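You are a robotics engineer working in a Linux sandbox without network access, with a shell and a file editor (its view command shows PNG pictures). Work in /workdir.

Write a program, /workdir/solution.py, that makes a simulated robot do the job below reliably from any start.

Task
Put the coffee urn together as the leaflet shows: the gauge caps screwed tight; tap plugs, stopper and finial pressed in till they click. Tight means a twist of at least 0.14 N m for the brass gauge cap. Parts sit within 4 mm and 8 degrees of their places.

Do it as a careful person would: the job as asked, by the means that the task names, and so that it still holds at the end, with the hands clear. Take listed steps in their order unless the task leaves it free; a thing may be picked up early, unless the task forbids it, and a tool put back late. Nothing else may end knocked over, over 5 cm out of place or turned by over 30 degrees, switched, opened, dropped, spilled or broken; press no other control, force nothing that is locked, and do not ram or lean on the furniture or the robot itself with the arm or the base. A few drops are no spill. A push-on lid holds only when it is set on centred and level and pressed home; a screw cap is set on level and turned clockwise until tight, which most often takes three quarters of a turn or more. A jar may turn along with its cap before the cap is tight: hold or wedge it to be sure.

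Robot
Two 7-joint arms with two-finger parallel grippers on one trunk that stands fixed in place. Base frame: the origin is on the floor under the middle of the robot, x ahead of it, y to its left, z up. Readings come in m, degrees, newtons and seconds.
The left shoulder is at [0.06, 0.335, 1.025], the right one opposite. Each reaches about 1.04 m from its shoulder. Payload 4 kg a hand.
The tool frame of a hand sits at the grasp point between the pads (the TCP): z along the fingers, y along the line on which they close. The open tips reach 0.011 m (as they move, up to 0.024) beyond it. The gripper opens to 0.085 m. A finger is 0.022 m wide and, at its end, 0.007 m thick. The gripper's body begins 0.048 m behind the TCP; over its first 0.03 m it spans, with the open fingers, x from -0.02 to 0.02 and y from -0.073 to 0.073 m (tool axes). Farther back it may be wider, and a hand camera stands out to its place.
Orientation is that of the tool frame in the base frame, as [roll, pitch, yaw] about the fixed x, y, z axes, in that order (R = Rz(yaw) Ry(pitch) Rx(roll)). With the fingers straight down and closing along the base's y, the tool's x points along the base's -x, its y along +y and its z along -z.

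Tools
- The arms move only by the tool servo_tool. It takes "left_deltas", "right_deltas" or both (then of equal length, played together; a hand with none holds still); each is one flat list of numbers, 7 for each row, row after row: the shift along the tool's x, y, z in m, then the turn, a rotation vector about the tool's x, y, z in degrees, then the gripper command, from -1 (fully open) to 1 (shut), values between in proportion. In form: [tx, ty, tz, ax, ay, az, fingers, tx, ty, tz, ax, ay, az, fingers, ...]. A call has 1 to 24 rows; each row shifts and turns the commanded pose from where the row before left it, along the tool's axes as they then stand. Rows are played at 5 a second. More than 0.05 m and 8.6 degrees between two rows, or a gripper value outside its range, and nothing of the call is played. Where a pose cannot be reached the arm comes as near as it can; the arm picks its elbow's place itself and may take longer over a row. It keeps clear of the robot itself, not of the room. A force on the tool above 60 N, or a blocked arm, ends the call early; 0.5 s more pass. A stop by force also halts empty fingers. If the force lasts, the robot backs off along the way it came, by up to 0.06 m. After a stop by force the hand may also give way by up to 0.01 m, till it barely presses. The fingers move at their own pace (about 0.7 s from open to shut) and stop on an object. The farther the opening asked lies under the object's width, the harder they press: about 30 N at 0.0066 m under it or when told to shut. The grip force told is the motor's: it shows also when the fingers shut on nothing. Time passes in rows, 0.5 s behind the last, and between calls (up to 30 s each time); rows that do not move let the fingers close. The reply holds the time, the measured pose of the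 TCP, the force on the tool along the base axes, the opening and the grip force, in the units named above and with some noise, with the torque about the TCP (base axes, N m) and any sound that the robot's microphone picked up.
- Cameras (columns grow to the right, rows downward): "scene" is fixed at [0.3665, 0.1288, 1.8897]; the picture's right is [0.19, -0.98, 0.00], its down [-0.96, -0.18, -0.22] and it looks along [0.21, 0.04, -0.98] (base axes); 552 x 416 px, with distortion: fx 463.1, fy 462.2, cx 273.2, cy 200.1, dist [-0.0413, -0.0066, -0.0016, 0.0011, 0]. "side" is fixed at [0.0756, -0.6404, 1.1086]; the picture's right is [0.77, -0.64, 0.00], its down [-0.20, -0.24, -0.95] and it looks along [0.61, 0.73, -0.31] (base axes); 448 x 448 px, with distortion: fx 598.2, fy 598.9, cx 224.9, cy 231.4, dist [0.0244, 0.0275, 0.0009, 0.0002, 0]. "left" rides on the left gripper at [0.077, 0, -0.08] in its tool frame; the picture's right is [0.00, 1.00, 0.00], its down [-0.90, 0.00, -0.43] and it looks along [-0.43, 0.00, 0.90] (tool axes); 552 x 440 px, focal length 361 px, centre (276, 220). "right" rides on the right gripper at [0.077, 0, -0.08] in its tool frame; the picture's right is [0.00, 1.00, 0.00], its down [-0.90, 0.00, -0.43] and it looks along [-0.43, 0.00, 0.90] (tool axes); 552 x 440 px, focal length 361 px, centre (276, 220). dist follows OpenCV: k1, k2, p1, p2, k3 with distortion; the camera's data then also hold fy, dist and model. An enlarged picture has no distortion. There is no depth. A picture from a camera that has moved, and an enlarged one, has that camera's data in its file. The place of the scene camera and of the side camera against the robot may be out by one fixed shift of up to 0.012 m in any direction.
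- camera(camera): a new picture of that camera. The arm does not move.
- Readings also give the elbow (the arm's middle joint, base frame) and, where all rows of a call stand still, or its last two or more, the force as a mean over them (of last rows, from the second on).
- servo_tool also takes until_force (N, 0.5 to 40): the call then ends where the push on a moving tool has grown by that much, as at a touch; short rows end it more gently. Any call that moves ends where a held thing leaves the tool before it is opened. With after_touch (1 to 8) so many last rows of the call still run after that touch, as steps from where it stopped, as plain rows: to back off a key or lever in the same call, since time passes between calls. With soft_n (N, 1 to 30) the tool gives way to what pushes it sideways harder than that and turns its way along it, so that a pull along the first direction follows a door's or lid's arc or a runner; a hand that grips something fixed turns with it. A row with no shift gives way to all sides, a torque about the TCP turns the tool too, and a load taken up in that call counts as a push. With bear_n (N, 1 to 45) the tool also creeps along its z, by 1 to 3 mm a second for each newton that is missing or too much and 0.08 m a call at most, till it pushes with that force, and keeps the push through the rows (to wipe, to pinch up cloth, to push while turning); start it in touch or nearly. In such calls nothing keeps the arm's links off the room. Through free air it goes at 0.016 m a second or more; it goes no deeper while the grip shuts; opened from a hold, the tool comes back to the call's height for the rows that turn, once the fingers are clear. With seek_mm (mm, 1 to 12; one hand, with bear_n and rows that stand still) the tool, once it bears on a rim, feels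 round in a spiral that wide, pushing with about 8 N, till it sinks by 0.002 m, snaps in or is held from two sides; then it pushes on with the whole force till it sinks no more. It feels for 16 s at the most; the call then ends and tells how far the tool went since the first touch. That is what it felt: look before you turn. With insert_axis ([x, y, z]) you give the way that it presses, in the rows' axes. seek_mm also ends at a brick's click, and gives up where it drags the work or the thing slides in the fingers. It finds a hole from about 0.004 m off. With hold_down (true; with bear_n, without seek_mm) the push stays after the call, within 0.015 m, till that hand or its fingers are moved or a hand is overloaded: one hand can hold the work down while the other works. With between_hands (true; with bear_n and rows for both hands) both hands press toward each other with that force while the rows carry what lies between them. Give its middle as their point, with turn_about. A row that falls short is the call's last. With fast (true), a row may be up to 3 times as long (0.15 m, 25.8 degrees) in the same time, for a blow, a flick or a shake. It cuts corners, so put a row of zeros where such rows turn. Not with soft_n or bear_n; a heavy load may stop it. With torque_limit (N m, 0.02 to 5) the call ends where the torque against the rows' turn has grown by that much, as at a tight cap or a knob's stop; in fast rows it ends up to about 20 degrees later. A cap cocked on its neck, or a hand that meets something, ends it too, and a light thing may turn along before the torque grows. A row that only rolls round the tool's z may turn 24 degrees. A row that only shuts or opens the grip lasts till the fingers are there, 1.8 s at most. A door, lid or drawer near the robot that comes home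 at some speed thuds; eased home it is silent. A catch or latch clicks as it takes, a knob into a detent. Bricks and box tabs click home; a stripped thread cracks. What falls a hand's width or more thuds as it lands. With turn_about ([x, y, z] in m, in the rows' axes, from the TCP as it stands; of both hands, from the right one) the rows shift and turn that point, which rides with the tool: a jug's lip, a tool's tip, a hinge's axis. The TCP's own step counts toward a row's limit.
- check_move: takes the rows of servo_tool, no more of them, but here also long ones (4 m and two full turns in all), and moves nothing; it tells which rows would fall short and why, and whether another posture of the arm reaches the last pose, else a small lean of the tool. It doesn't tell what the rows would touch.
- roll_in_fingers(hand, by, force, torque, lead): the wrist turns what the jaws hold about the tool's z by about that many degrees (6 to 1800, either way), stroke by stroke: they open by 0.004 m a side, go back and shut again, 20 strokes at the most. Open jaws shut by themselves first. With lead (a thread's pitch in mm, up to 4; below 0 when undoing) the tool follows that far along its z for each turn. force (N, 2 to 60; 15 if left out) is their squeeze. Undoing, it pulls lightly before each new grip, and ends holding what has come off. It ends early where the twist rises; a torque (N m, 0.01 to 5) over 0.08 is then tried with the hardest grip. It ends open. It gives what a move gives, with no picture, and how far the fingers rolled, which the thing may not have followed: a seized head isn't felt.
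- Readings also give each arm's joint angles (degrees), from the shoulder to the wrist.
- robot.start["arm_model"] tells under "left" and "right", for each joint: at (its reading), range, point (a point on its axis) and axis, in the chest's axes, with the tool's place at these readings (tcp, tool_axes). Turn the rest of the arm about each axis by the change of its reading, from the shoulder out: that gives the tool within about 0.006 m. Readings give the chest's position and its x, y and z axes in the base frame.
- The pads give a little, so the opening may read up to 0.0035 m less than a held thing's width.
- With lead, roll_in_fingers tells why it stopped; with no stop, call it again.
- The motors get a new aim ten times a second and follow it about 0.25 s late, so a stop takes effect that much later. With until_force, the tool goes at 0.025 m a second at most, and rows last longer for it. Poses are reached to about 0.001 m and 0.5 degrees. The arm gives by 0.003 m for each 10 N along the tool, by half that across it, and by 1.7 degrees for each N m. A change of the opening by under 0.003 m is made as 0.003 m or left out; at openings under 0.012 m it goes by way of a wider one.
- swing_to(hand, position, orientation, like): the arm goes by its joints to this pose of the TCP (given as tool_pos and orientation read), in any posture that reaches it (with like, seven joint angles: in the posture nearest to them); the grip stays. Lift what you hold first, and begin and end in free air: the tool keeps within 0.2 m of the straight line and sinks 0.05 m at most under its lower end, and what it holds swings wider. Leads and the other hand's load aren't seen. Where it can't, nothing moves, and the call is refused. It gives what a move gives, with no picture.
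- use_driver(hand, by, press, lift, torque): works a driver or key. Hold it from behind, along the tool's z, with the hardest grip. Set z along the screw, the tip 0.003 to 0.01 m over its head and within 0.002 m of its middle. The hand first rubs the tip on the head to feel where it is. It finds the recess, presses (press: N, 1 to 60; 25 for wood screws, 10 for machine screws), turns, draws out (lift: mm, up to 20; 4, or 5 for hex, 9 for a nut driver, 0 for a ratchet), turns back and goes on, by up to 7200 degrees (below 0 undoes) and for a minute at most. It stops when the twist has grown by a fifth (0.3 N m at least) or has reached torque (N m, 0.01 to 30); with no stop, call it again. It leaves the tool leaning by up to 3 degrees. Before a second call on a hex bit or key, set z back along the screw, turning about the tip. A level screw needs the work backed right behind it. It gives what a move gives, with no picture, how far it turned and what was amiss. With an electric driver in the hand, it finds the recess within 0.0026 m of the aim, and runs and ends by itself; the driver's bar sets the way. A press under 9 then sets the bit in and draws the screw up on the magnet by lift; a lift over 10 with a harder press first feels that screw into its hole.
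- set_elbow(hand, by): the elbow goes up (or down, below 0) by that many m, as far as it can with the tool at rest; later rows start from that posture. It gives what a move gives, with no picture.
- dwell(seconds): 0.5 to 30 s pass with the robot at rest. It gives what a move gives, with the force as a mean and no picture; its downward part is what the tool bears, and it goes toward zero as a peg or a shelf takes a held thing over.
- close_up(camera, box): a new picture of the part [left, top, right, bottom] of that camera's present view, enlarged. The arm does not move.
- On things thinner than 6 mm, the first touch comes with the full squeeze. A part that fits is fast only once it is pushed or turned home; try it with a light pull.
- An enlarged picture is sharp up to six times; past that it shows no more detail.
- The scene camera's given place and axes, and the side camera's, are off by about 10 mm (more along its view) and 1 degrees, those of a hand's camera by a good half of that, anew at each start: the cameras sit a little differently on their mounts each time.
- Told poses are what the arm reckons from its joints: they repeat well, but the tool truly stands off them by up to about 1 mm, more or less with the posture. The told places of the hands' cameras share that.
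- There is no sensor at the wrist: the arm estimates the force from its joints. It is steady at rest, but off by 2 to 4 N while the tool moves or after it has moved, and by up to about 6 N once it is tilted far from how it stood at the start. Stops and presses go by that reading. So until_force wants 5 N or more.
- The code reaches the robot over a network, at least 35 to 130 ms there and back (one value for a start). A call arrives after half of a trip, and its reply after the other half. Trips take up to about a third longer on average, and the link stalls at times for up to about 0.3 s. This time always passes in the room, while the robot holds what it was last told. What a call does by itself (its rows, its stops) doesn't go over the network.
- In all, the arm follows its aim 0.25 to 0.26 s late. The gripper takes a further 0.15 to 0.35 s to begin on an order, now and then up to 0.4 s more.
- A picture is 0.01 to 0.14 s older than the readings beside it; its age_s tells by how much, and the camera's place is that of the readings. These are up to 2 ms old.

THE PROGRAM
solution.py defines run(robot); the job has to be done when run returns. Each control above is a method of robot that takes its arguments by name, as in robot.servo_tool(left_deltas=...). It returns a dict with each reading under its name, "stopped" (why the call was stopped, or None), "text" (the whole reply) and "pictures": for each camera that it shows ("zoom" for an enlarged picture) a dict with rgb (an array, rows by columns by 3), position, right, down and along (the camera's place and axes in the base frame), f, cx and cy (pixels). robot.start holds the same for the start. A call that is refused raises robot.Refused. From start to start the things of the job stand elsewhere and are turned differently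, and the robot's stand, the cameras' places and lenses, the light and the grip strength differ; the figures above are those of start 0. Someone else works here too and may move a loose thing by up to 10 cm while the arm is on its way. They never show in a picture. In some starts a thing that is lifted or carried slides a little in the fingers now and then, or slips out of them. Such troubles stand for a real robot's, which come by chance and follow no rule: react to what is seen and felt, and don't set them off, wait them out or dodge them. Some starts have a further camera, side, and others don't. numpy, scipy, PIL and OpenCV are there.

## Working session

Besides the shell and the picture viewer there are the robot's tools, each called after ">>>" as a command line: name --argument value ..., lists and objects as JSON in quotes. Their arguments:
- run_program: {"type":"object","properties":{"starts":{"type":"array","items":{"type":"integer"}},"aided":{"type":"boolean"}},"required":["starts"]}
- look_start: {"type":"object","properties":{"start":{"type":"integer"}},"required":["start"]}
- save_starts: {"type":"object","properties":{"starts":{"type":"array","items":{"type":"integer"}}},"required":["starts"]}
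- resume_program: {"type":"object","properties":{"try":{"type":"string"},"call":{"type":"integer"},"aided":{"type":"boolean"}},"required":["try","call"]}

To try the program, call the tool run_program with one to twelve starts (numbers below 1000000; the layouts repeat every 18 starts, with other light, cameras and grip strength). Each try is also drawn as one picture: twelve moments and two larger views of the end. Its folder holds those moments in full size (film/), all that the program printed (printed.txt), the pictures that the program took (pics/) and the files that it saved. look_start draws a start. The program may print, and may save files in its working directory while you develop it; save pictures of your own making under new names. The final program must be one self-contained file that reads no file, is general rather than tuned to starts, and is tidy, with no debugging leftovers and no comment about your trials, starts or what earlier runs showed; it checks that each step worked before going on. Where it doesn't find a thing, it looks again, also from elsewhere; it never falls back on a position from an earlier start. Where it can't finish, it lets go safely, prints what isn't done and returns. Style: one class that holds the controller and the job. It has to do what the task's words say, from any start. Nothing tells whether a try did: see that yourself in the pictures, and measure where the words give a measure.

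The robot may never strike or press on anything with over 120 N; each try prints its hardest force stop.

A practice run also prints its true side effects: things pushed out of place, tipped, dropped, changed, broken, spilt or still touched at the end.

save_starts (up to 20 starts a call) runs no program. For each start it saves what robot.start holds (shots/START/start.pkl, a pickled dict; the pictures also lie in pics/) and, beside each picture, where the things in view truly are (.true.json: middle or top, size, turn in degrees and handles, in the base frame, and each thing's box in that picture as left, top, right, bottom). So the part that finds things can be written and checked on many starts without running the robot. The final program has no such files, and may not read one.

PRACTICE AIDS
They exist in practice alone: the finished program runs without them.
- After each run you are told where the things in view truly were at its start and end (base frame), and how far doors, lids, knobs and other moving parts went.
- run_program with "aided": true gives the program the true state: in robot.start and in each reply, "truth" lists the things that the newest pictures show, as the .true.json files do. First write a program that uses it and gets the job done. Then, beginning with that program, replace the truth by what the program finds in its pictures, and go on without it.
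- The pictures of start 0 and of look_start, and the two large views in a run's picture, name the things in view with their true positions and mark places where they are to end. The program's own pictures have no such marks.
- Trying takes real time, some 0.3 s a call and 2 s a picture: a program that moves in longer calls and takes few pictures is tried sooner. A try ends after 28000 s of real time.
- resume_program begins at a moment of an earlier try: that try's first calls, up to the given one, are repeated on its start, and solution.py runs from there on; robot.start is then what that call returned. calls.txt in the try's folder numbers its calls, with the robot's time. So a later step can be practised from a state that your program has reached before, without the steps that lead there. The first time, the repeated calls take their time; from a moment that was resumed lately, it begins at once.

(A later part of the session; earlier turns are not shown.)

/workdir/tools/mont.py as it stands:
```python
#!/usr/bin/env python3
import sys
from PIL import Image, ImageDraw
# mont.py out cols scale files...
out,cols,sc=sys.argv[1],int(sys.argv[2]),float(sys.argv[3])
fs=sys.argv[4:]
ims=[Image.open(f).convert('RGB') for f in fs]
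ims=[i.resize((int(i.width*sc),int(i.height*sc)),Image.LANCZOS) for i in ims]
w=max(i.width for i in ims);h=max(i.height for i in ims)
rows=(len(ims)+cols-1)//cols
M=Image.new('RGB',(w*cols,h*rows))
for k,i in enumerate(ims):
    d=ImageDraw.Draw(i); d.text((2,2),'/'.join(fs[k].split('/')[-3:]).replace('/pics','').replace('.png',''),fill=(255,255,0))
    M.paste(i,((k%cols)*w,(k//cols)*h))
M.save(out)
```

View /workdir/v/a.png

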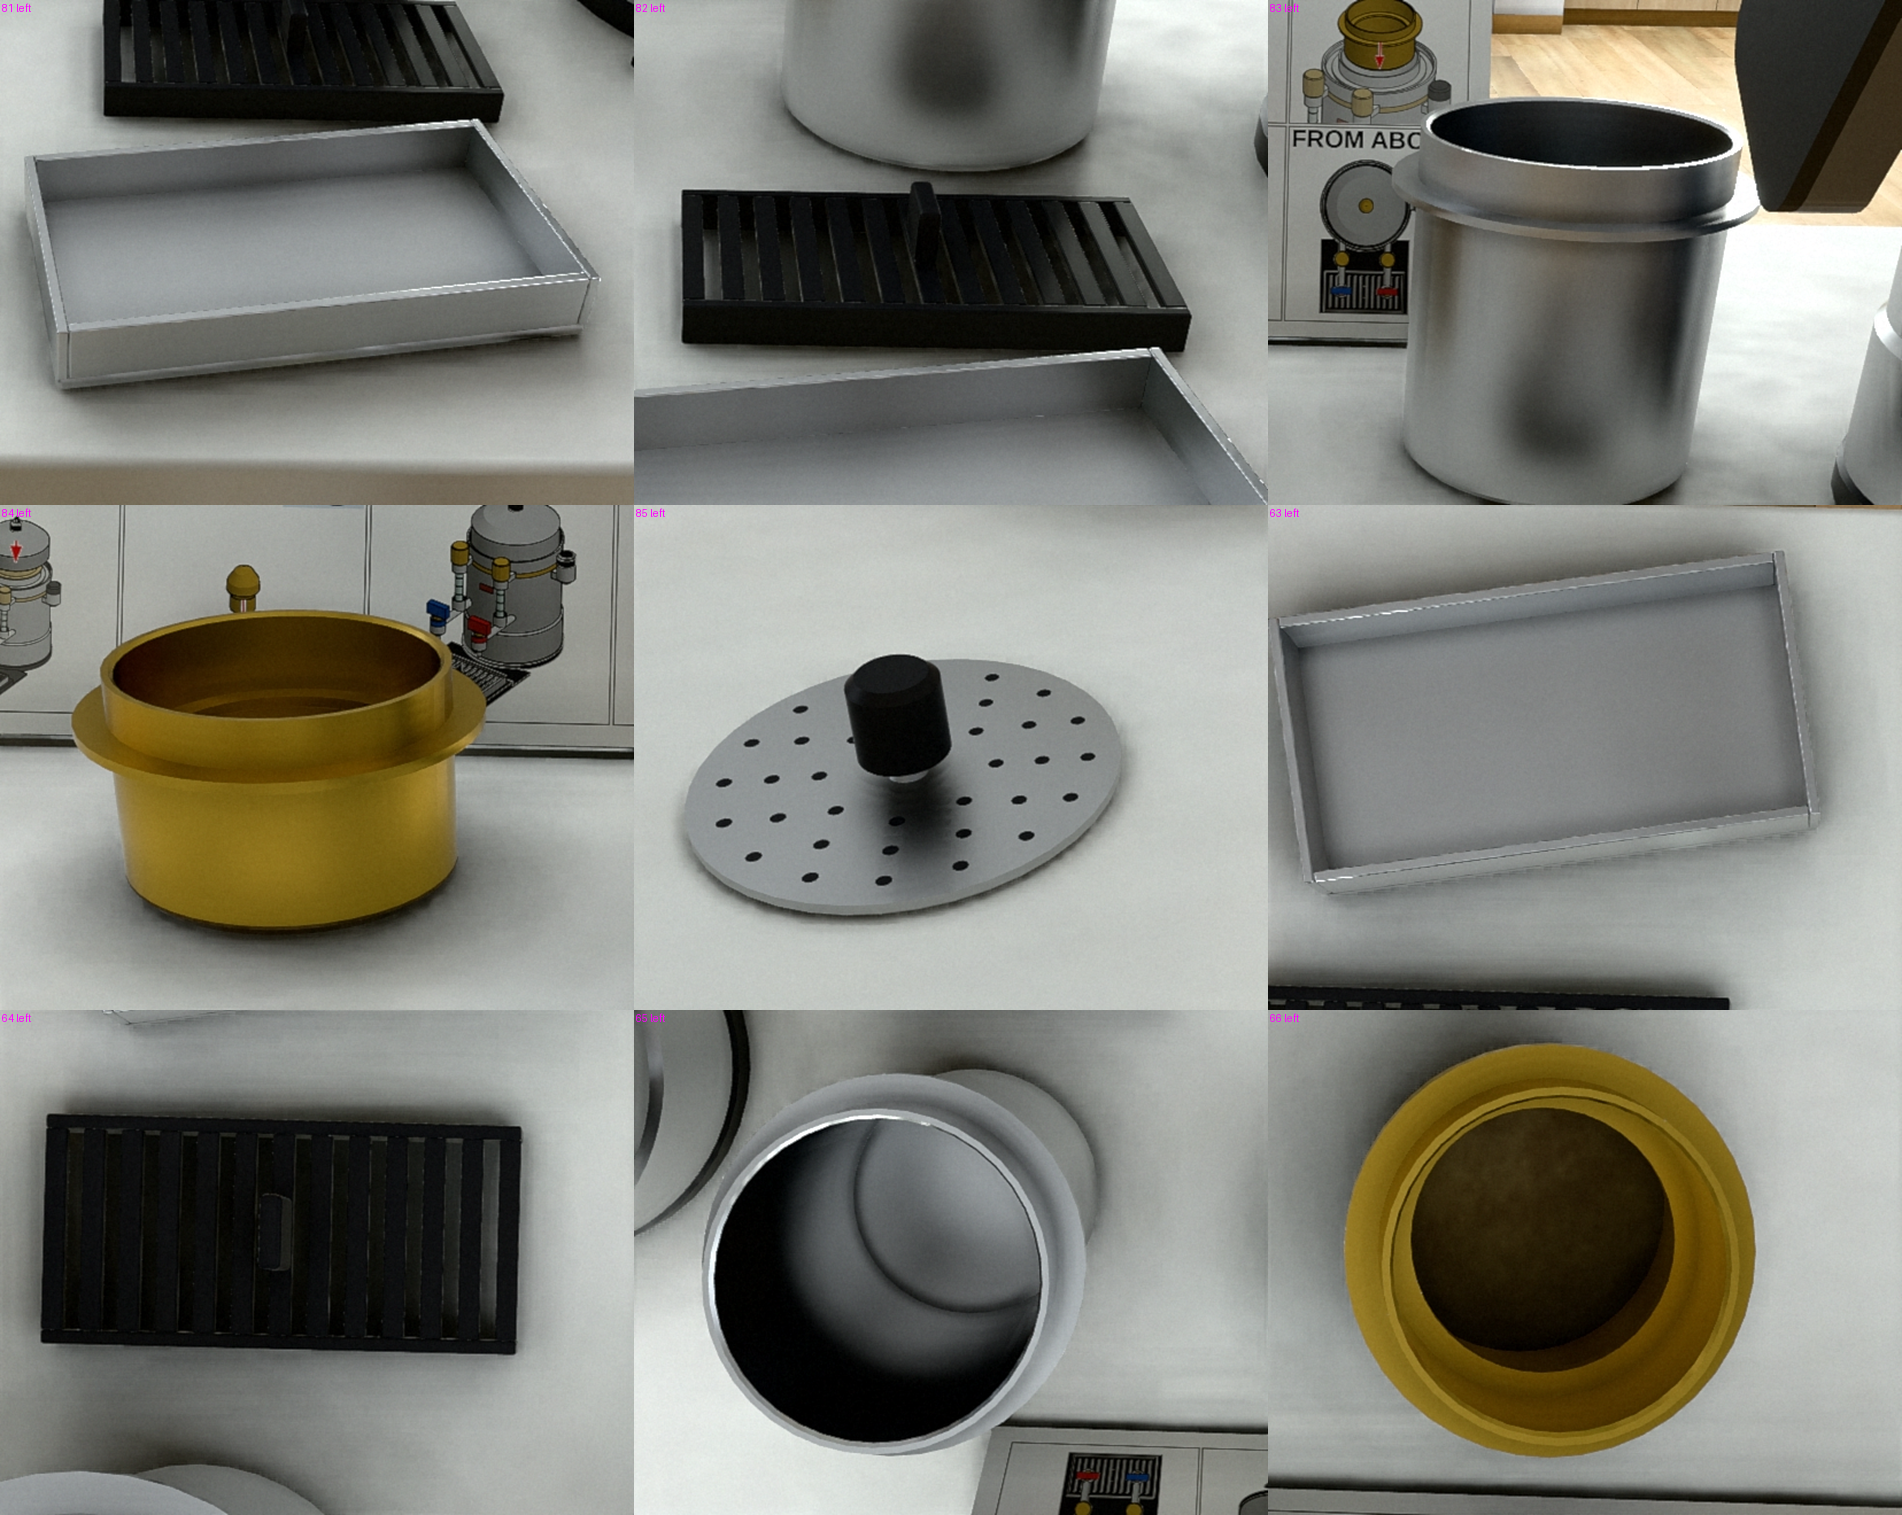

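View /workdir/v/b.png

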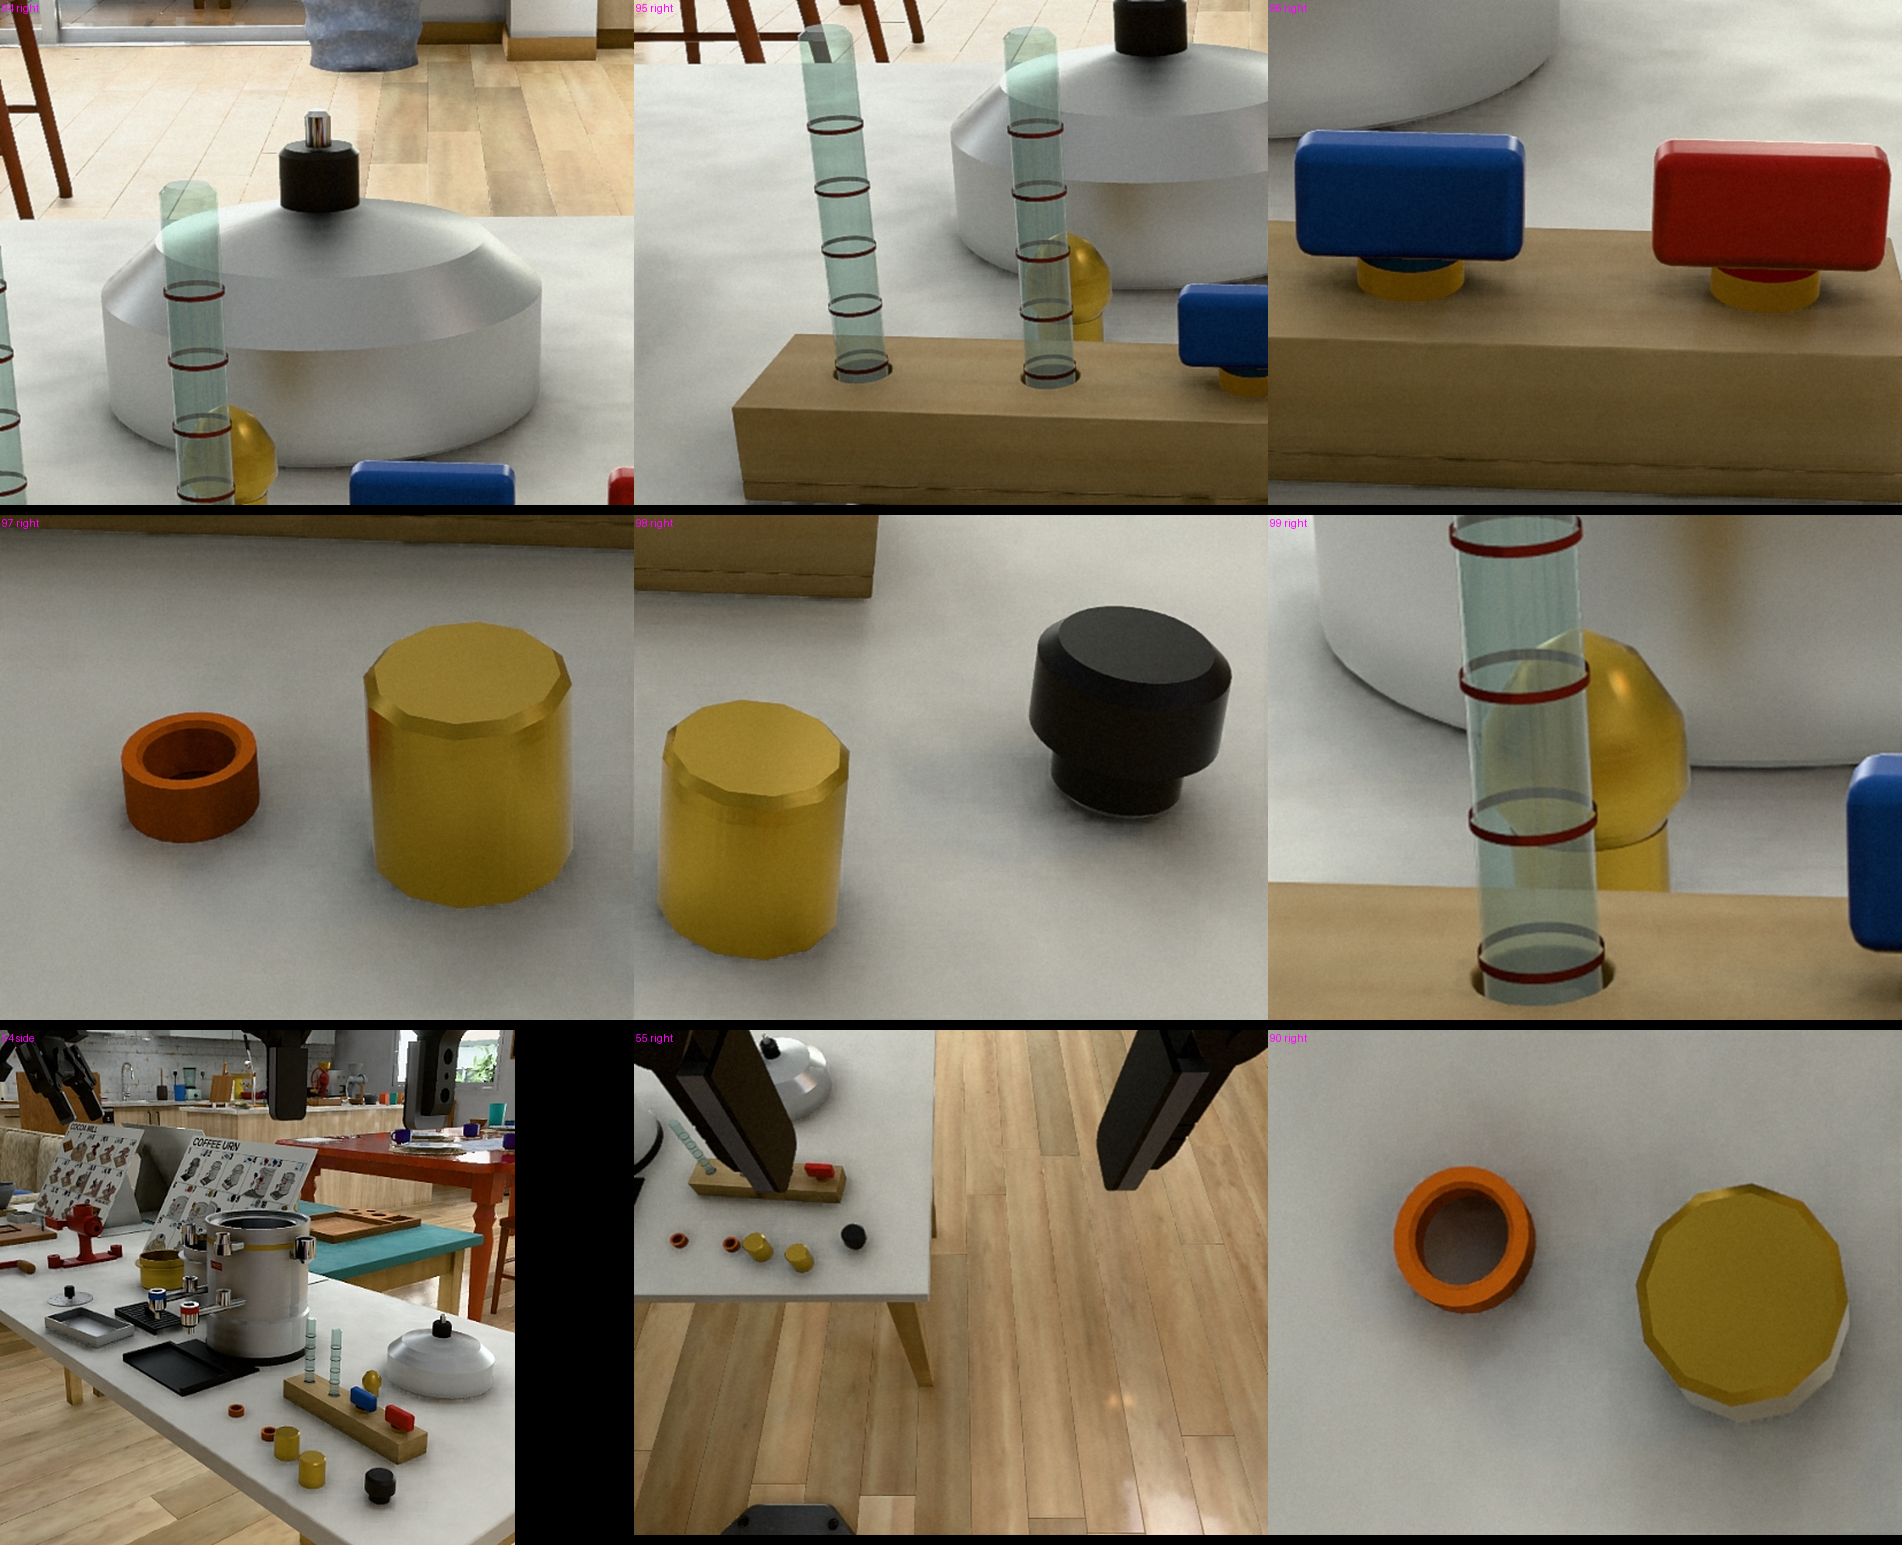

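```bash
cd /workdir; cat > dev/mount.py <<'EOF'
import pickle,numpy as np
from scipy.spatial.transform import Rotation as Rot
np.set_printoptions(precision=4,suppress=True,linewidth=200)
def rpy(o): return Rot.from_euler('xyz', o, degrees=True).as_matrix()
for s in range(0,18,2):
    st=pickle.load(open(f'shots/{s}/start.pkl','rb'))
    for h in('left','right'):
        P=st['pictures'][h]; R=rpy(st[h+'_orientation'])
        print(s,h,R.T@(P['position']-st[h+'_tool_pos']),R.T@P['along'],R.T@P['right'],P['f'],P['cx'],P['cy'])
L=pickle.load(open('runs/004_start0/log.pkl','rb'))
for i,P in enumerate(L):
    h=P['cam']
    if h in('left','right') and P['tag']:
        R=rpy(P['read'][h+'_orientation']);print(i,h,R.T@(P['position']-P['read'][h+'_tool_pos']),R.T@P['along'],R.T@P['right'], P['age_s'])
for P in L[:6]: print(P['position'],P['f'],P['cx'],P['cy'],P['rgb'].shape)
EOF
python3 dev/mount.py; tools/mont.py v/a.png 4 0.85 shots/{0,1,2,3,4,5,6,7,8,9,10,11}/pics/000_left.png
```

```text
0 left [ 0.0773  0.     -0.0805] [-0.4291 -0.0014  0.9032] [-0.0011  1.      0.0011] 361.1 276.0 220.0
0 right [ 0.0772 -0.0001 -0.0791] [-0.4279 -0.0006  0.9037] [-0.0003  1.      0.0005] 361.1 276.0 220.0
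2 left [ 0.0769 -0.     -0.0805] [-0.4318  0.0004  0.902 ] [-0.0001  1.     -0.0003] 361.1 276.0 220.0
2 right [ 0.0768 -0.0001 -0.0794] [-0.4317 -0.001   0.902 ] [-0.0003  1.      0.0009] 361.1 276.0 220.0
4 left [ 0.0775  0.0001 -0.0805] [-0.4318  0.0003  0.902 ] [ 0.0005  1.     -0.    ] 361.1 276.0 220.0
4 right [ 0.0773 -0.     -0.0791] [-0.4316  0.0004  0.9021] [ 0.0003  1.     -0.0002] 361.1 276.0 220.0
6 left [ 0.0771  0.0001 -0.0806] [-0.43    0.0017  0.9029] [ 0.0005  1.     -0.0016] 361.1 276.0 220.0
6 right [ 0.0774 -0.0003 -0.079 ] [-0.4303  0.0018  0.9027] [ 0.0013  1.     -0.0012] 361.1 276.0 220.0
8 left [ 0.0767 -0.0002 -0.0807] [-0.4288  0.0003  0.9034] [ 0.0007  1.     -0.    ] 361.1 276.0 220.0
8 right [ 0.0766 -0.0002 -0.0792] [-0.4294  0.0007  0.9031] [ 0.0003  1.     -0.0006] 361.1 276.0 220.0
10 left [ 0.0769  0.0003 -0.0802] [-0.4307 -0.0001  0.9026] [0.0001 1.     0.0001] 361.1 276.0 220.0
10 right [ 0.0766  0.0003 -0.0794] [-0.4315  0.0001  0.9021] [0.0009 1.     0.0002] 361.1 276.0 220.0
12 left [ 0.0773 -0.0002 -0.0802] [-0.4304 -0.001   0.9026] [-0.0016  1.      0.0002] 361.1 276.0 220.0
12 right [ 0.0772 -0.0003 -0.0791] [-0.4299  0.0001  0.9029] [-0.0017  1.     -0.0009] 361.1 276.0 220.0
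14 left [ 0.0769  0.     -0.0804] [-0.4303 -0.0012  0.9027] [-0.0007  1.      0.0011] 361.1 276.0 220.0
14 right [ 0.0765 -0.0003 -0.0793] [-0.4301 -0.001   0.9029] [0.001  1.     0.0016] 361.1 276.0 220.0
16 left [ 0.0771 -0.0001 -0.0805] [-0.4306  0.0012  0.9026] [ 0.0013  1.     -0.0006] 361.1 276.0 220.0
16 right [ 0.0768 -0.0004 -0.0792] [-0.4307  0.0011  0.9025] [ 0.0012  1.     -0.0006] 361.1 276.0 220.0
0 left [ 0.0773 -0.0002 -0.0803] [-0.4295 -0.0016  0.9031] [-0.0002  1.      0.0016] 0.101
6 left [ 0.0769 -0.0001 -0.08  ] [-0.4281 -0.001   0.9038] [0.0007 1.     0.0014] 0.099
12 left [ 0.0769 -0.0002 -0.0807] [-0.4289 -0.0004  0.9033] [0.0002 1.     0.0006] 0.101
18 left [ 0.077   0.     -0.0805] [-0.4279  0.0004  0.9039] [-0.0003  1.     -0.0005] 0.085
24 left [ 0.0768  0.0003 -0.0802] [-0.4288  0.0011  0.9035] [-0.0008  1.     -0.0016] 0.09
30 left [ 0.0768 -0.     -0.0807] [-0.4315  0.0008  0.9021] [ 0.0001  1.     -0.0008] 0.083
36 left [ 0.0767 -0.0002 -0.0806] [-0.4327 -0.0004  0.9015] [-0.0005  1.      0.0002] 0.105
42 left [ 0.0767 -0.0002 -0.0804] [-0.4308 -0.0015  0.9025] [-0.      1.      0.0016] 0.078
48 left [ 0.0768 -0.0005 -0.0804] [-0.4296 -0.0013  0.903 ] [0.0004 1.0001 0.0015] 0.094
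56 left [ 0.0766 -0.0003 -0.0806] [-0.4305 -0.0011  0.9026] [-0.0003  1.      0.001 ] 0.089
62 left [ 0.0773  0.0002 -0.0805] [-0.4309  0.0011  0.9024] [ 0.001   1.     -0.0007] 0.093
68 left [ 0.0771  0.0001 -0.0802] [-0.4289  0.0025  0.9033] [-0.001   1.     -0.0032] 0.074
74 left [ 0.0771 -0.0001 -0.0806] [-0.429  -0.0007  0.9033] [-0.0003  1.      0.0005] 0.075
80 left [ 0.0766 -0.     -0.0804] [-0.4285 -0.0015  0.9036] [0.     1.     0.0016] 0.09
86 right [ 0.0771 -0.0002 -0.0787] [-0.4283 -0.0002  0.9037] [0.0004 1.     0.0005] 0.098
93 right [ 0.0777 -0.0002 -0.0794] [-0.4293 -0.0012  0.9032] [0.0007 1.     0.0017] 0.073
100 right [ 0.0775 -0.0003 -0.0794] [-0.4286 -0.001   0.9035] [0.0004 1.     0.0013] 0.078
107 right [ 0.0777  0.0002 -0.0793] [-0.4272 -0.0025  0.9041] [-0.0017  1.      0.002 ] 0.077
114 right [ 0.0778 -0.0001 -0.079 ] [-0.4287  0.0009  0.9034] [ 0.0003  1.     -0.001 ] 0.078
121 right [ 0.0778 -0.0002 -0.079 ] [-0.4283  0.0002  0.9036] [-0.0014  0.9999 -0.0009] 0.075
127 right [ 0.078  -0.0006 -0.0794] [-0.4281 -0.0003  0.9038] [-0.0007  1.      0.    ] 0.093
[0.4957 0.0896 1.1748] 361.1 276.0 220.0 (440, 552, 3)
[0.4956 0.0896 1.1747] 725.5 276.0 -2.0 (440, 552, 3)
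[0.4956 0.0896 1.1747] 1165.7 277.6 274.9 (440, 552, 3)
[0.4956 0.0896 1.1746] 1356.0 277.9 567.3 (440, 552, 3)
[0.4956 0.0896 1.1746] 1177.0 277.6 586.7 (440, 552, 3)
[0.4956 0.0896 1.1746] 1961.6 827.4 -266.2 (440, 552, 3)
```

View /workdir/v/a.png

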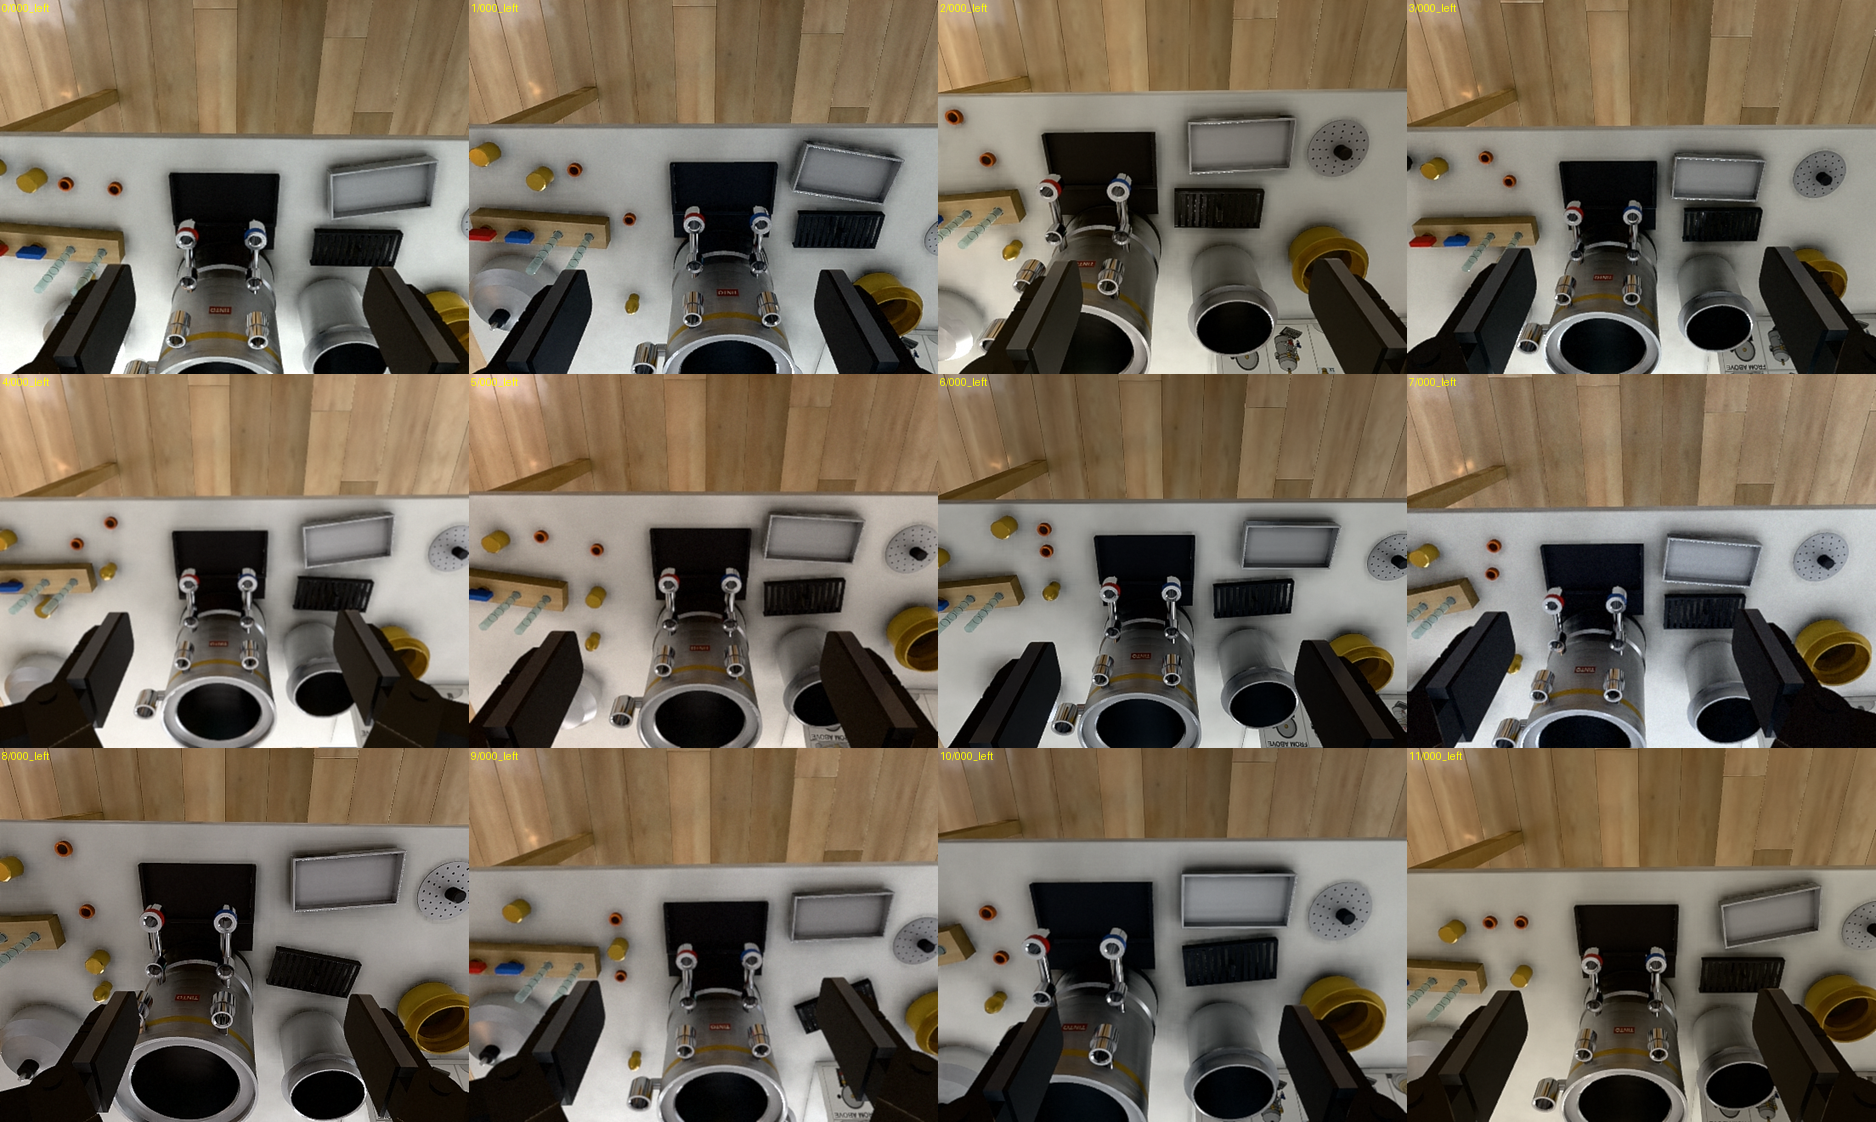

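```bash
cd /workdir; cat > dev/mount2.py <<'EOF'
import pickle,numpy as np
from scipy.spatial.transform import Rotation as Rot
np.set_printoptions(precision=2,suppress=True,linewidth=200)
def rpy(o): return Rot.from_euler('xyz', o, degrees=True).as_matrix()
L=pickle.load(open('runs/004_start0/log.pkl','rb'))
a=np.radians(25.46)
M=np.array([[0,1,0],[-np.cos(a),0,-np.sin(a)],[-np.sin(a),0,np.cos(a)]])
for i,P in enumerate(L):
    h=P['cam']
    if h in('left','right') and P['tag']:
        R=rpy(P['read'][h+'_orientation']); A=np.array([P['right'],P['down'],P['along']]); Rc=A.T@M
        print(i,h,1000*Rc.T@(P['position']-P['read'][h+'_tool_pos']),1000*R.T@(P['position']-P['read'][h+'_tool_pos']),Rot.from_matrix(Rc@R.T).as_rotvec(degrees=True),P['read'][h+'_joint angles'])
EOF
python3 dev/mount2.py
cat > dev/ba.py <<'EOF'
import pickle,numpy as np,cv2,sys
from scipy.spatial.transform import Rotation as Rot
from scipy.optimize import least_squares
np.set_printoptions(precision=3,suppress=True,linewidth=200)
L=pickle.load(open(sys.argv[1],'rb')); h=sys.argv[2]
V=[P for P in L if P['cam']==h and P['f']<362]
sift=cv2.SIFT_create(contrastThreshold=0.015)
F=[]
for P in V:
    g=cv2.resize(cv2.cvtColor(P['rgb'],cv2.COLOR_RGB2GRAY),None,fx=2,fy=2,interpolation=cv2.INTER_CUBIC)
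    k,d=sift.detectAndCompute(g,None); F.append(((np.array([x.pt for x in k])+0.5-0.25)/2,d))
    u,_,vt=np.linalg.svd(np.array([P['right'],P['down'],P['along']])); P['A']=u@vt
def rays(P,uv,x):
    A=Rot.from_rotvec(x[3:6]).as_matrix()@P['A']; c=P['position']+P['A'].T@x[:3]
    r=np.c_[(uv[:,0]-P['cx'])/P['f'],(uv[:,1]-P['cy'])/P['f'],np.ones(len(uv))]@A
    return c,r/np.linalg.norm(r,axis=1)[:,None]
def epi(x,i,j,a,b):
    c1,r1=rays(V[i],a,x);c2,r2=rays(V[j],b,x); t=c2-c1; t/=np.linalg.norm(t)
    n1=np.cross(t,r1);n2=np.cross(t,r2)
    return 361*np.sum(n1*r2,1)/np.sqrt((n1**2).sum(1)+(n2**2).sum(1))
M=[]
bf=cv2.BFMatcher()
for i in range(len(V)):
    for j in range(i):
        if np.linalg.norm(V[i]['position']-V[j]['position'])<0.04: continue
        m=[a for a,b in bf.knnMatch(F[i][1],F[j][1],k=2) if a.distance<0.7*b.distance]
        if len(m)<5: continue
        a=F[i][0][[x.queryIdx for x in m]];b=F[j][0][[x.trainIdx for x in m]]
        ok=(np.abs(epi(np.zeros(6),i,j,a,b))<20)&(np.linalg.norm(a-b,axis=1)>3)
        if ok.sum()>5: M.append((i,j,a[ok],b[ok]))
x=np.zeros(6)
for sc in(5,2,0.7,0.4):
    r=least_squares(lambda x:np.concatenate([epi(x,*m) for m in M]),x,loss='cauchy',f_scale=sc,x_scale=0.001); x=r.x
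    print(x[:3]*1000,np.degrees(x[3:]),np.median(np.abs(r.fun)),len(r.fun))
for m in M:
    e=epi(x,*m); print(m[0],m[1],len(e),np.round(np.median(e),2),np.round(np.median(np.abs(e)),2),end=' | ')
EOF
python3 dev/ba.py runs/004_start0/log.pkl left; echo;  python3 dev/ba.py runs/004_start0/log.pkl right
```

```text
0 left [ 77.34  -0.34 -80.27] [ 77.3   -0.19 -80.3 ] [-0.1   0.03 -0.01] [11.4, 41.6, -39.0, 43.5, 25.3, 100.9, 142.6]
6 left [ 77.04  -0.16 -79.89] [ 76.88  -0.1  -80.04] [-0.08  0.11  0.05] [18.5, 52.4, -29.9, 17.1, 22.0, 117.5, 151.1]
12 left [ 76.97  -0.21 -80.6 ] [ 76.89  -0.18 -80.69] [-0.03  0.06 -0.01] [31.8, 5.3, -24.1, 116.9, 44.8, 46.3, 96.0]
18 left [ 77.18   0.05 -80.29] [ 76.99   0.03 -80.46] [-0.06  0.12 -0.01] [30.6, 40.6, -18.6, 44.4, 22.4, 95.5, 97.2]
24 left [ 76.85   0.38 -80.09] [ 76.75   0.31 -80.18] [-0.05  0.11 -0.05] [30.6, 57.8, -13.3, 4.3, 15.3, 118.1, 70.5]
30 left [ 76.7    0.04 -80.87] [ 76.83  -0.04 -80.73] [-0.03  0.11 -0.01] [29.7, 20.5, 3.6, 75.5, 6.6, 60.1, -18.7]
36 left [ 76.45  -0.25 -80.85] [ 76.71  -0.2  -80.61] [-0.1   0.15 -0.03] [33.5, 42.3, 15.3, 35.5, 3.2, 96.3, -61.9]
42 left [ 76.59  -0.29 -80.51] [ 76.66  -0.16 -80.43] [-0.05  0.09  0.  ] [20.8, 43.4, 17.7, 33.6, -12.6, 104.5, -101.2]
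48 left [ 76.84  -0.62 -80.38] [ 76.83  -0.52 -80.4 ] [-0.05  0.08 -0.02] [15.5, 10.2, 22.0, 97.8, -28.0, 60.8, -112.8]
56 left [ 76.53  -0.43 -80.68] [ 76.58  -0.33 -80.63] [-0.04  0.06 -0.02] [-8.6, 46.8, 18.8, 38.8, -13.5, 95.6, -69.5]
62 left [ 77.17   0.38 -80.62] [ 77.26   0.24 -80.53] [-0.06  0.06  0.04] [-9.1, 19.5, -1.9, 88.2, -3.0, 47.3, 8.7]
68 left [ 77.18   0.25 -80.11] [ 77.1    0.07 -80.2 ] [-0.06  0.18 -0.06] [-3.5, 44.4, -18.7, 45.0, 12.9, 92.3, 80.6]
74 left [ 77.2   -0.16 -80.5 ] [ 77.12  -0.1  -80.57] [-0.03  0.05 -0.02] [-29.2, 33.6, -41.1, 71.2, 21.6, 82.5, 170.4]
80 left [ 76.74  -0.15 -80.32] [ 76.61  -0.02 -80.44] [-0.08  0.09 -0.05] [-100.1, 10.8, -85.9, 145.0, 48.3, 1.4, 149.4]
86 right [ 77.28  -0.24 -78.53] [ 77.14  -0.24 -78.67] [-0.03  0.1   0.03] [-10.5, 46.4, -64.0, 65.6, 40.6, 89.9, 135.5]
93 right [ 77.72  -0.29 -79.31] [ 77.67  -0.21 -79.36] [-0.1   0.04 -0.03] [5.5, 24.8, -57.0, 144.9, 98.6, 53.4, 36.0]
100 right [ 77.59  -0.42 -79.34] [ 77.47  -0.34 -79.45] [-0.07  0.08 -0.03] [1.3, 27.4, -62.8, 145.0, 98.6, 56.8, 37.2]
107 right [ 77.97  -0.13 -79.11] [ 77.73   0.15 -79.34] [-0.18 -0.   -0.14] [-28.7, 75.0, -115.7, 90.6, 81.9, 102.6, 175.6]
114 right [ 77.89   0.03 -78.88] [ 77.79  -0.07 -78.98] [-0.05  0.08  0.02] [-23.3, 82.1, -126.2, 90.6, 90.6, 114.7, 175.3]
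121 right [ 77.97  -0.19 -78.83] [ 77.84  -0.15 -78.97] [-0.05  0.12 -0.03] [-25.5, 81.1, -129.0, 101.7, 84.1, 93.2, 159.2]
127 right [ 78.15  -0.7  -79.22] [ 78.    -0.64 -79.37] [-0.04  0.11 -0.03] [-7.5, 61.8, -87.3, 145.0, 127.2, 84.0, 64.6]
[-2.286 -3.934  2.349] [-0.17   0.808  0.663] 0.8654456918076465 2367
[-3.242 -4.474  2.427] [-0.084  0.742  0.686] 0.7738053098349025 2367
[-4.217 -4.357  2.478] [-0.078  0.648  0.724] 0.7313222974517568 2367
[-4.406 -4.245  2.293] [-0.083  0.633  0.723] 0.7235238170129581 2367
2 0 24 0.09 0.42 | 2 1 13 0.24 0.64 | 3 0 32 -0.37 1.39 | 3 1 29 0.51 2.55 | 3 2 37 0.36 0.44 | 4 0 24 0.09 0.35 | 4 1 16 0.06 0.35 | 4 2 7 1.2 1.98 | 4 3 57 0.27 0.54 | 5 0 32 0.48 2.63 | 5 1 44 0.09 1.21 | 5 2 12 -1.51 5.82 | 5 3 13 0.01 1.66 | 5 4 41 4.6 5.72 | 6 0 17 0.22 1.3 | 6 1 16 -0.18 0.99 | 6 2 6 2.86 2.94 | 6 3 18 5.44 6.09 | 6 4 35 2.52 4.09 | 6 5 48 0.07 0.57 | 7 0 12 -0.02 4.07 | 7 1 22 0.83 7.81 | 7 3 8 3.86 3.86 | 7 4 14 1.76 5.02 | 7 5 20 0.25 0.76 | 7 6 26 0.19 2.03 | 8 0 13 1.11 3.37 | 8 1 10 0.49 1.07 | 8 2 20 1.01 1.18 | 8 3 12 -0.15 11.53 | 8 4 7 16.27 16.27 | 8 5 8 8.4 8.4 | 8 6 8 1.18 3.31 | 8 7 10 0.0 1.13 | 9 0 28 0.37 7.56 | 9 1 16 -3.26 8.3 | 9 2 13 0.24 2.44 | 9 3 13 -0.38 2.56 | 9 4 64 4.73 7.72 | 9 5 22 -0.18 4.12 | 9 6 10 0.97 4.92 | 9 7 19 -0.61 3.15 | 9 8 9 -4.0 7.1 | 10 0 13 -0.22 0.59 | 10 1 9 -0.6 0.76 | 10 2 12 4.55 6.09 | 10 3 6 2.33 3.9 | 10 4 30 12.3 12.3 | 10 5 13 -1.23 9.05 | 10 6 16 0.02 1.43 | 10 7 8 5.63 12.55 | 10 9 102 0.02 0.16 | 11 0 24 0.1 0.21 | 11 1 20 -0.13 0.21 | 11 2 9 0.78 0.81 | 11 3 33 0.02 0.13 | 11 4 26 -0.07 0.32 | 11 5 23 -0.13 0.42 | 11 6 24 -0.16 2.16 | 11 7 15 1.9 4.48 | 11 9 148 -0.07 0.12 | 11 10 52 -0.09 0.21 | 12 0 30 -0.02 2.47 | 12 1 19 -0.44 1.31 | 12 2 21 0.09 0.26 | 12 3 33 -0.09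 0.35 | 12 4 8 7.84 7.84 | 12 5 14 0.25 0.66 | 12 6 10 0.75 1.09 | 12 8 12 -0.63 1.09 | 12 9 112 -0.02 0.16 | 12 10 75 -0.12 0.4 | 12 11 117 -0.01 0.11 | 13 0 10 -0.32 10.91 | 13 1 7 -17.87 17.87 | 13 2 196 0.45 0.5 | 13 3 24 0.8 1.1 | 13 4 9 -2.44 3.74 | 13 9 34 0.23 0.34 | 13 10 25 0.78 0.86 | 13 11 39 1.2 1.24 | 13 12 84 0.76 0.8 | 
[ 4.319 -4.302  0.338] [ 0.306  0.207 -0.232] 0.915754656048137 471
[ 0.075 -2.584  1.055] [ 0.225 -0.251 -0.156] 0.636003683195009 471
[-2.499 -1.093  0.51 ] [ 0.248 -0.498 -0.117] 0.5282133245867527 471
[-2.798 -0.813  0.326] [ 0.25  -0.549 -0.111] 0.488423776381178 471
1 0 12 0.14 1.55 | 2 0 6 0.08 2.24 | 3 0 10 -0.44 1.96 | 4 0 11 2.28 3.64 | 4 1 21 0.05 2.33 | 4 2 10 -3.83 6.17 | 5 0 14 0.22 1.32 | 5 1 17 -0.39 2.61 | 5 2 6 -5.6 11.53 | 5 3 7 3.81 10.29 | 6 0 9 -0.55 4.36 | 6 1 9 0.11 1.26 | 6 4 34 -1.88 5.87 | 6 5 29 -0.93 4.49 | 7 2 101 0.03 0.24 | 7 3 101 0.01 0.18 | 7 4 9 -1.85 9.56 | 7 5 14 3.38 6.15 | 7 6 51 0.09 0.24 | 
```

```bash
cd /workdir; cat > dev/geo.py <<'EOF'
import pickle,numpy as np,cv2
from scipy.spatial.transform import Rotation as Rot
from scipy.optimize import least_squares
from scipy.ndimage import map_coordinates
np.set_printoptions(precision=4,suppress=True,linewidth=200)
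def load(f):
    L=pickle.load(open(f,'rb'))
    for P in L:
        u,_,vt=np.linalg.svd(np.array([P['right'],P['down'],P['along']])); P['A']=u@vt
    return L
def cam(P,x):
    return P['position']+P['A'].T@x[:3], Rot.from_rotvec(x[3:6]).as_matrix()@P['A']
def proj(P,x,X):
    c,A=cam(P,x); q=(np.asarray(X)-c)@A.T
    return np.stack([P['cx']+P['f']*q[...,0]/q[...,2],P['cy']+P['f']*q[...,1]/q[...,2]],-1)
def ray(P,x,uv):
    c,A=cam(P,x); r=np.array([(uv[0]-P['cx'])/P['f'],(uv[1]-P['cy'])/P['f'],1])@A
    return c,r/np.linalg.norm(r)
def tri(rs):
    M=sum(np.eye(3)-np.outer(r,r) for c,r in rs); b=sum((np.eye(3)-np.outer(r,r))@c for c,r in rs)
    X=np.linalg.solve(M,b); return X,max(np.linalg.norm(np.cross(X-c,r)) for c,r in rs)
def onz(c,r,z): return c+r*(z-c[2])/r[2]
EOF
cat > dev/t1.py <<'EOF'
from geo import *
L=load('runs/004_start0/log.pkl')
x=np.r_[-.004,-.0043,.0023,np.radians([-.08,.65,.72])]
def R(i,u,v): 
    u=(u%634)/1.15; v=(v%506)/1.15
    return ray(L[i],x,(552-u,440-v))
for n,o in dict(upR=[(2,1008,153),(14,1006,593),(32,821,1252+2),(13,358,858)],upL=[(13,100,857),(32,1182,1192+2)],loR=[(2,993,285),(14,997,886)],loL=[(2,693,284),(14,681,884)],tapR=[(3,1635,221),(15,1637,656),(32,810,1068+2)],rim=[(1,247,283),(13,243,769),(31,336,1258+2)],fil=[(1,498,293),(13,499,792),(31,93,1292+2)],
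  pc=[(3,1759,453),(16,477,1361+2)],pb=[(2,1082,317),(15,1736,737)],rb=[(3,1746,151),(16,451,1134+2),(15,1752,832)]).items():
    print(n,*tri([R(*a) for a in o]))
EOF
python3 dev/t1.py
```

```text
upR [0.621  0.0696 0.9163] 0.00104275770610663
upL [0.6199 0.1479 0.9157] 0.0009727262648681644
loR [0.6232 0.0693 0.8362] 0.0001307695353025135
loL [0.6227 0.1491 0.8361] 0.0003117291284967083
tapR [0.5654 0.0689 0.8293] 0.0008469587650995411
rim [0.7142 0.1097 0.9138] 0.0021952921546205635
fil [0.7146 0.0099 0.9069] 0.001015329321259607
pc [0.5269 0.0318 0.722 ] 0.0004349216383359017
pb [0.6548 0.0324 0.725 ] 0.0002441852616539798
rb [0.6066 0.0328 0.7332] 0.0003348727192708538
```

```bash
cd /workdir; cat >> dev/geo.py <<'EOF'
def rectify(P,x,c,half,n=400,ax=((0,-1,0),(-1,0,0))):
    s=np.linspace(-half,half,n); U,V=np.meshgrid(s,s)
    X=np.array(c)+U[...,None]*np.array(ax[0])+V[...,None]*np.array(ax[1])
    uv=(proj(P,x,X)-0.5).astype(np.float32)
    return cv2.remap(P['rgb'],uv[...,0],uv[...,1],cv2.INTER_CUBIC)
def tile(ims,cols,out):
    h=max(i.shape[0] for i in ims);w=max(i.shape[1] for i in ims)
    M=np.zeros((h*((len(ims)+cols-1)//cols),w*cols,3),np.uint8)
    for k,i in enumerate(ims): M[k//cols*h:k//cols*h+i.shape[0],k%cols*w:k%cols*w+i.shape[1]]=i
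    cv2.imwrite(out,M[...,::-1])
def ruler(im,half,step=0.002):
    im=im.copy(); n=im.shape[0]
    for k in range(-int(half/step),int(half/step)+1):
        p=int(round((k*step/half+1)/2*(n-1))); l=8 if k%5==0 else 3
        cv2.line(im,(p,n//2-l),(p,n//2+l),(255,0,255),1); cv2.line(im,(n//2-l,p),(n//2+l,p),(255,0,255),1)
    return im
EOF
cat > dev/t2.py <<'EOF'
from geo import *
L=load('runs/004_start0/log.pkl')
x=np.r_[-.004,-.0043,.0023,np.radians([-.08,.65,.72])]
ims=[]
for i,c,h in [(32,[0.621,0.0696,0.9163],.02),(2,[0.621,0.0696,0.9163],.02),(2,[0.6232,0.0693,0.8362],.02),(3,[0.5654,0.0689,0.8293],.02),(32,[0.5654,0.0689,0.8293],.02),(35,[0.7146,0.0099,0.9069],.02),(31,[0.716,0.109,0.916],.09),(1,[0.716,0.109,0.916],.09)]:
    ims.append(ruler(rectify(L[i],x,c,h,480),h))
tile(ims,4,'v/a.png')
EOF
python3 dev/t2.py
```

```text
(no output)
```

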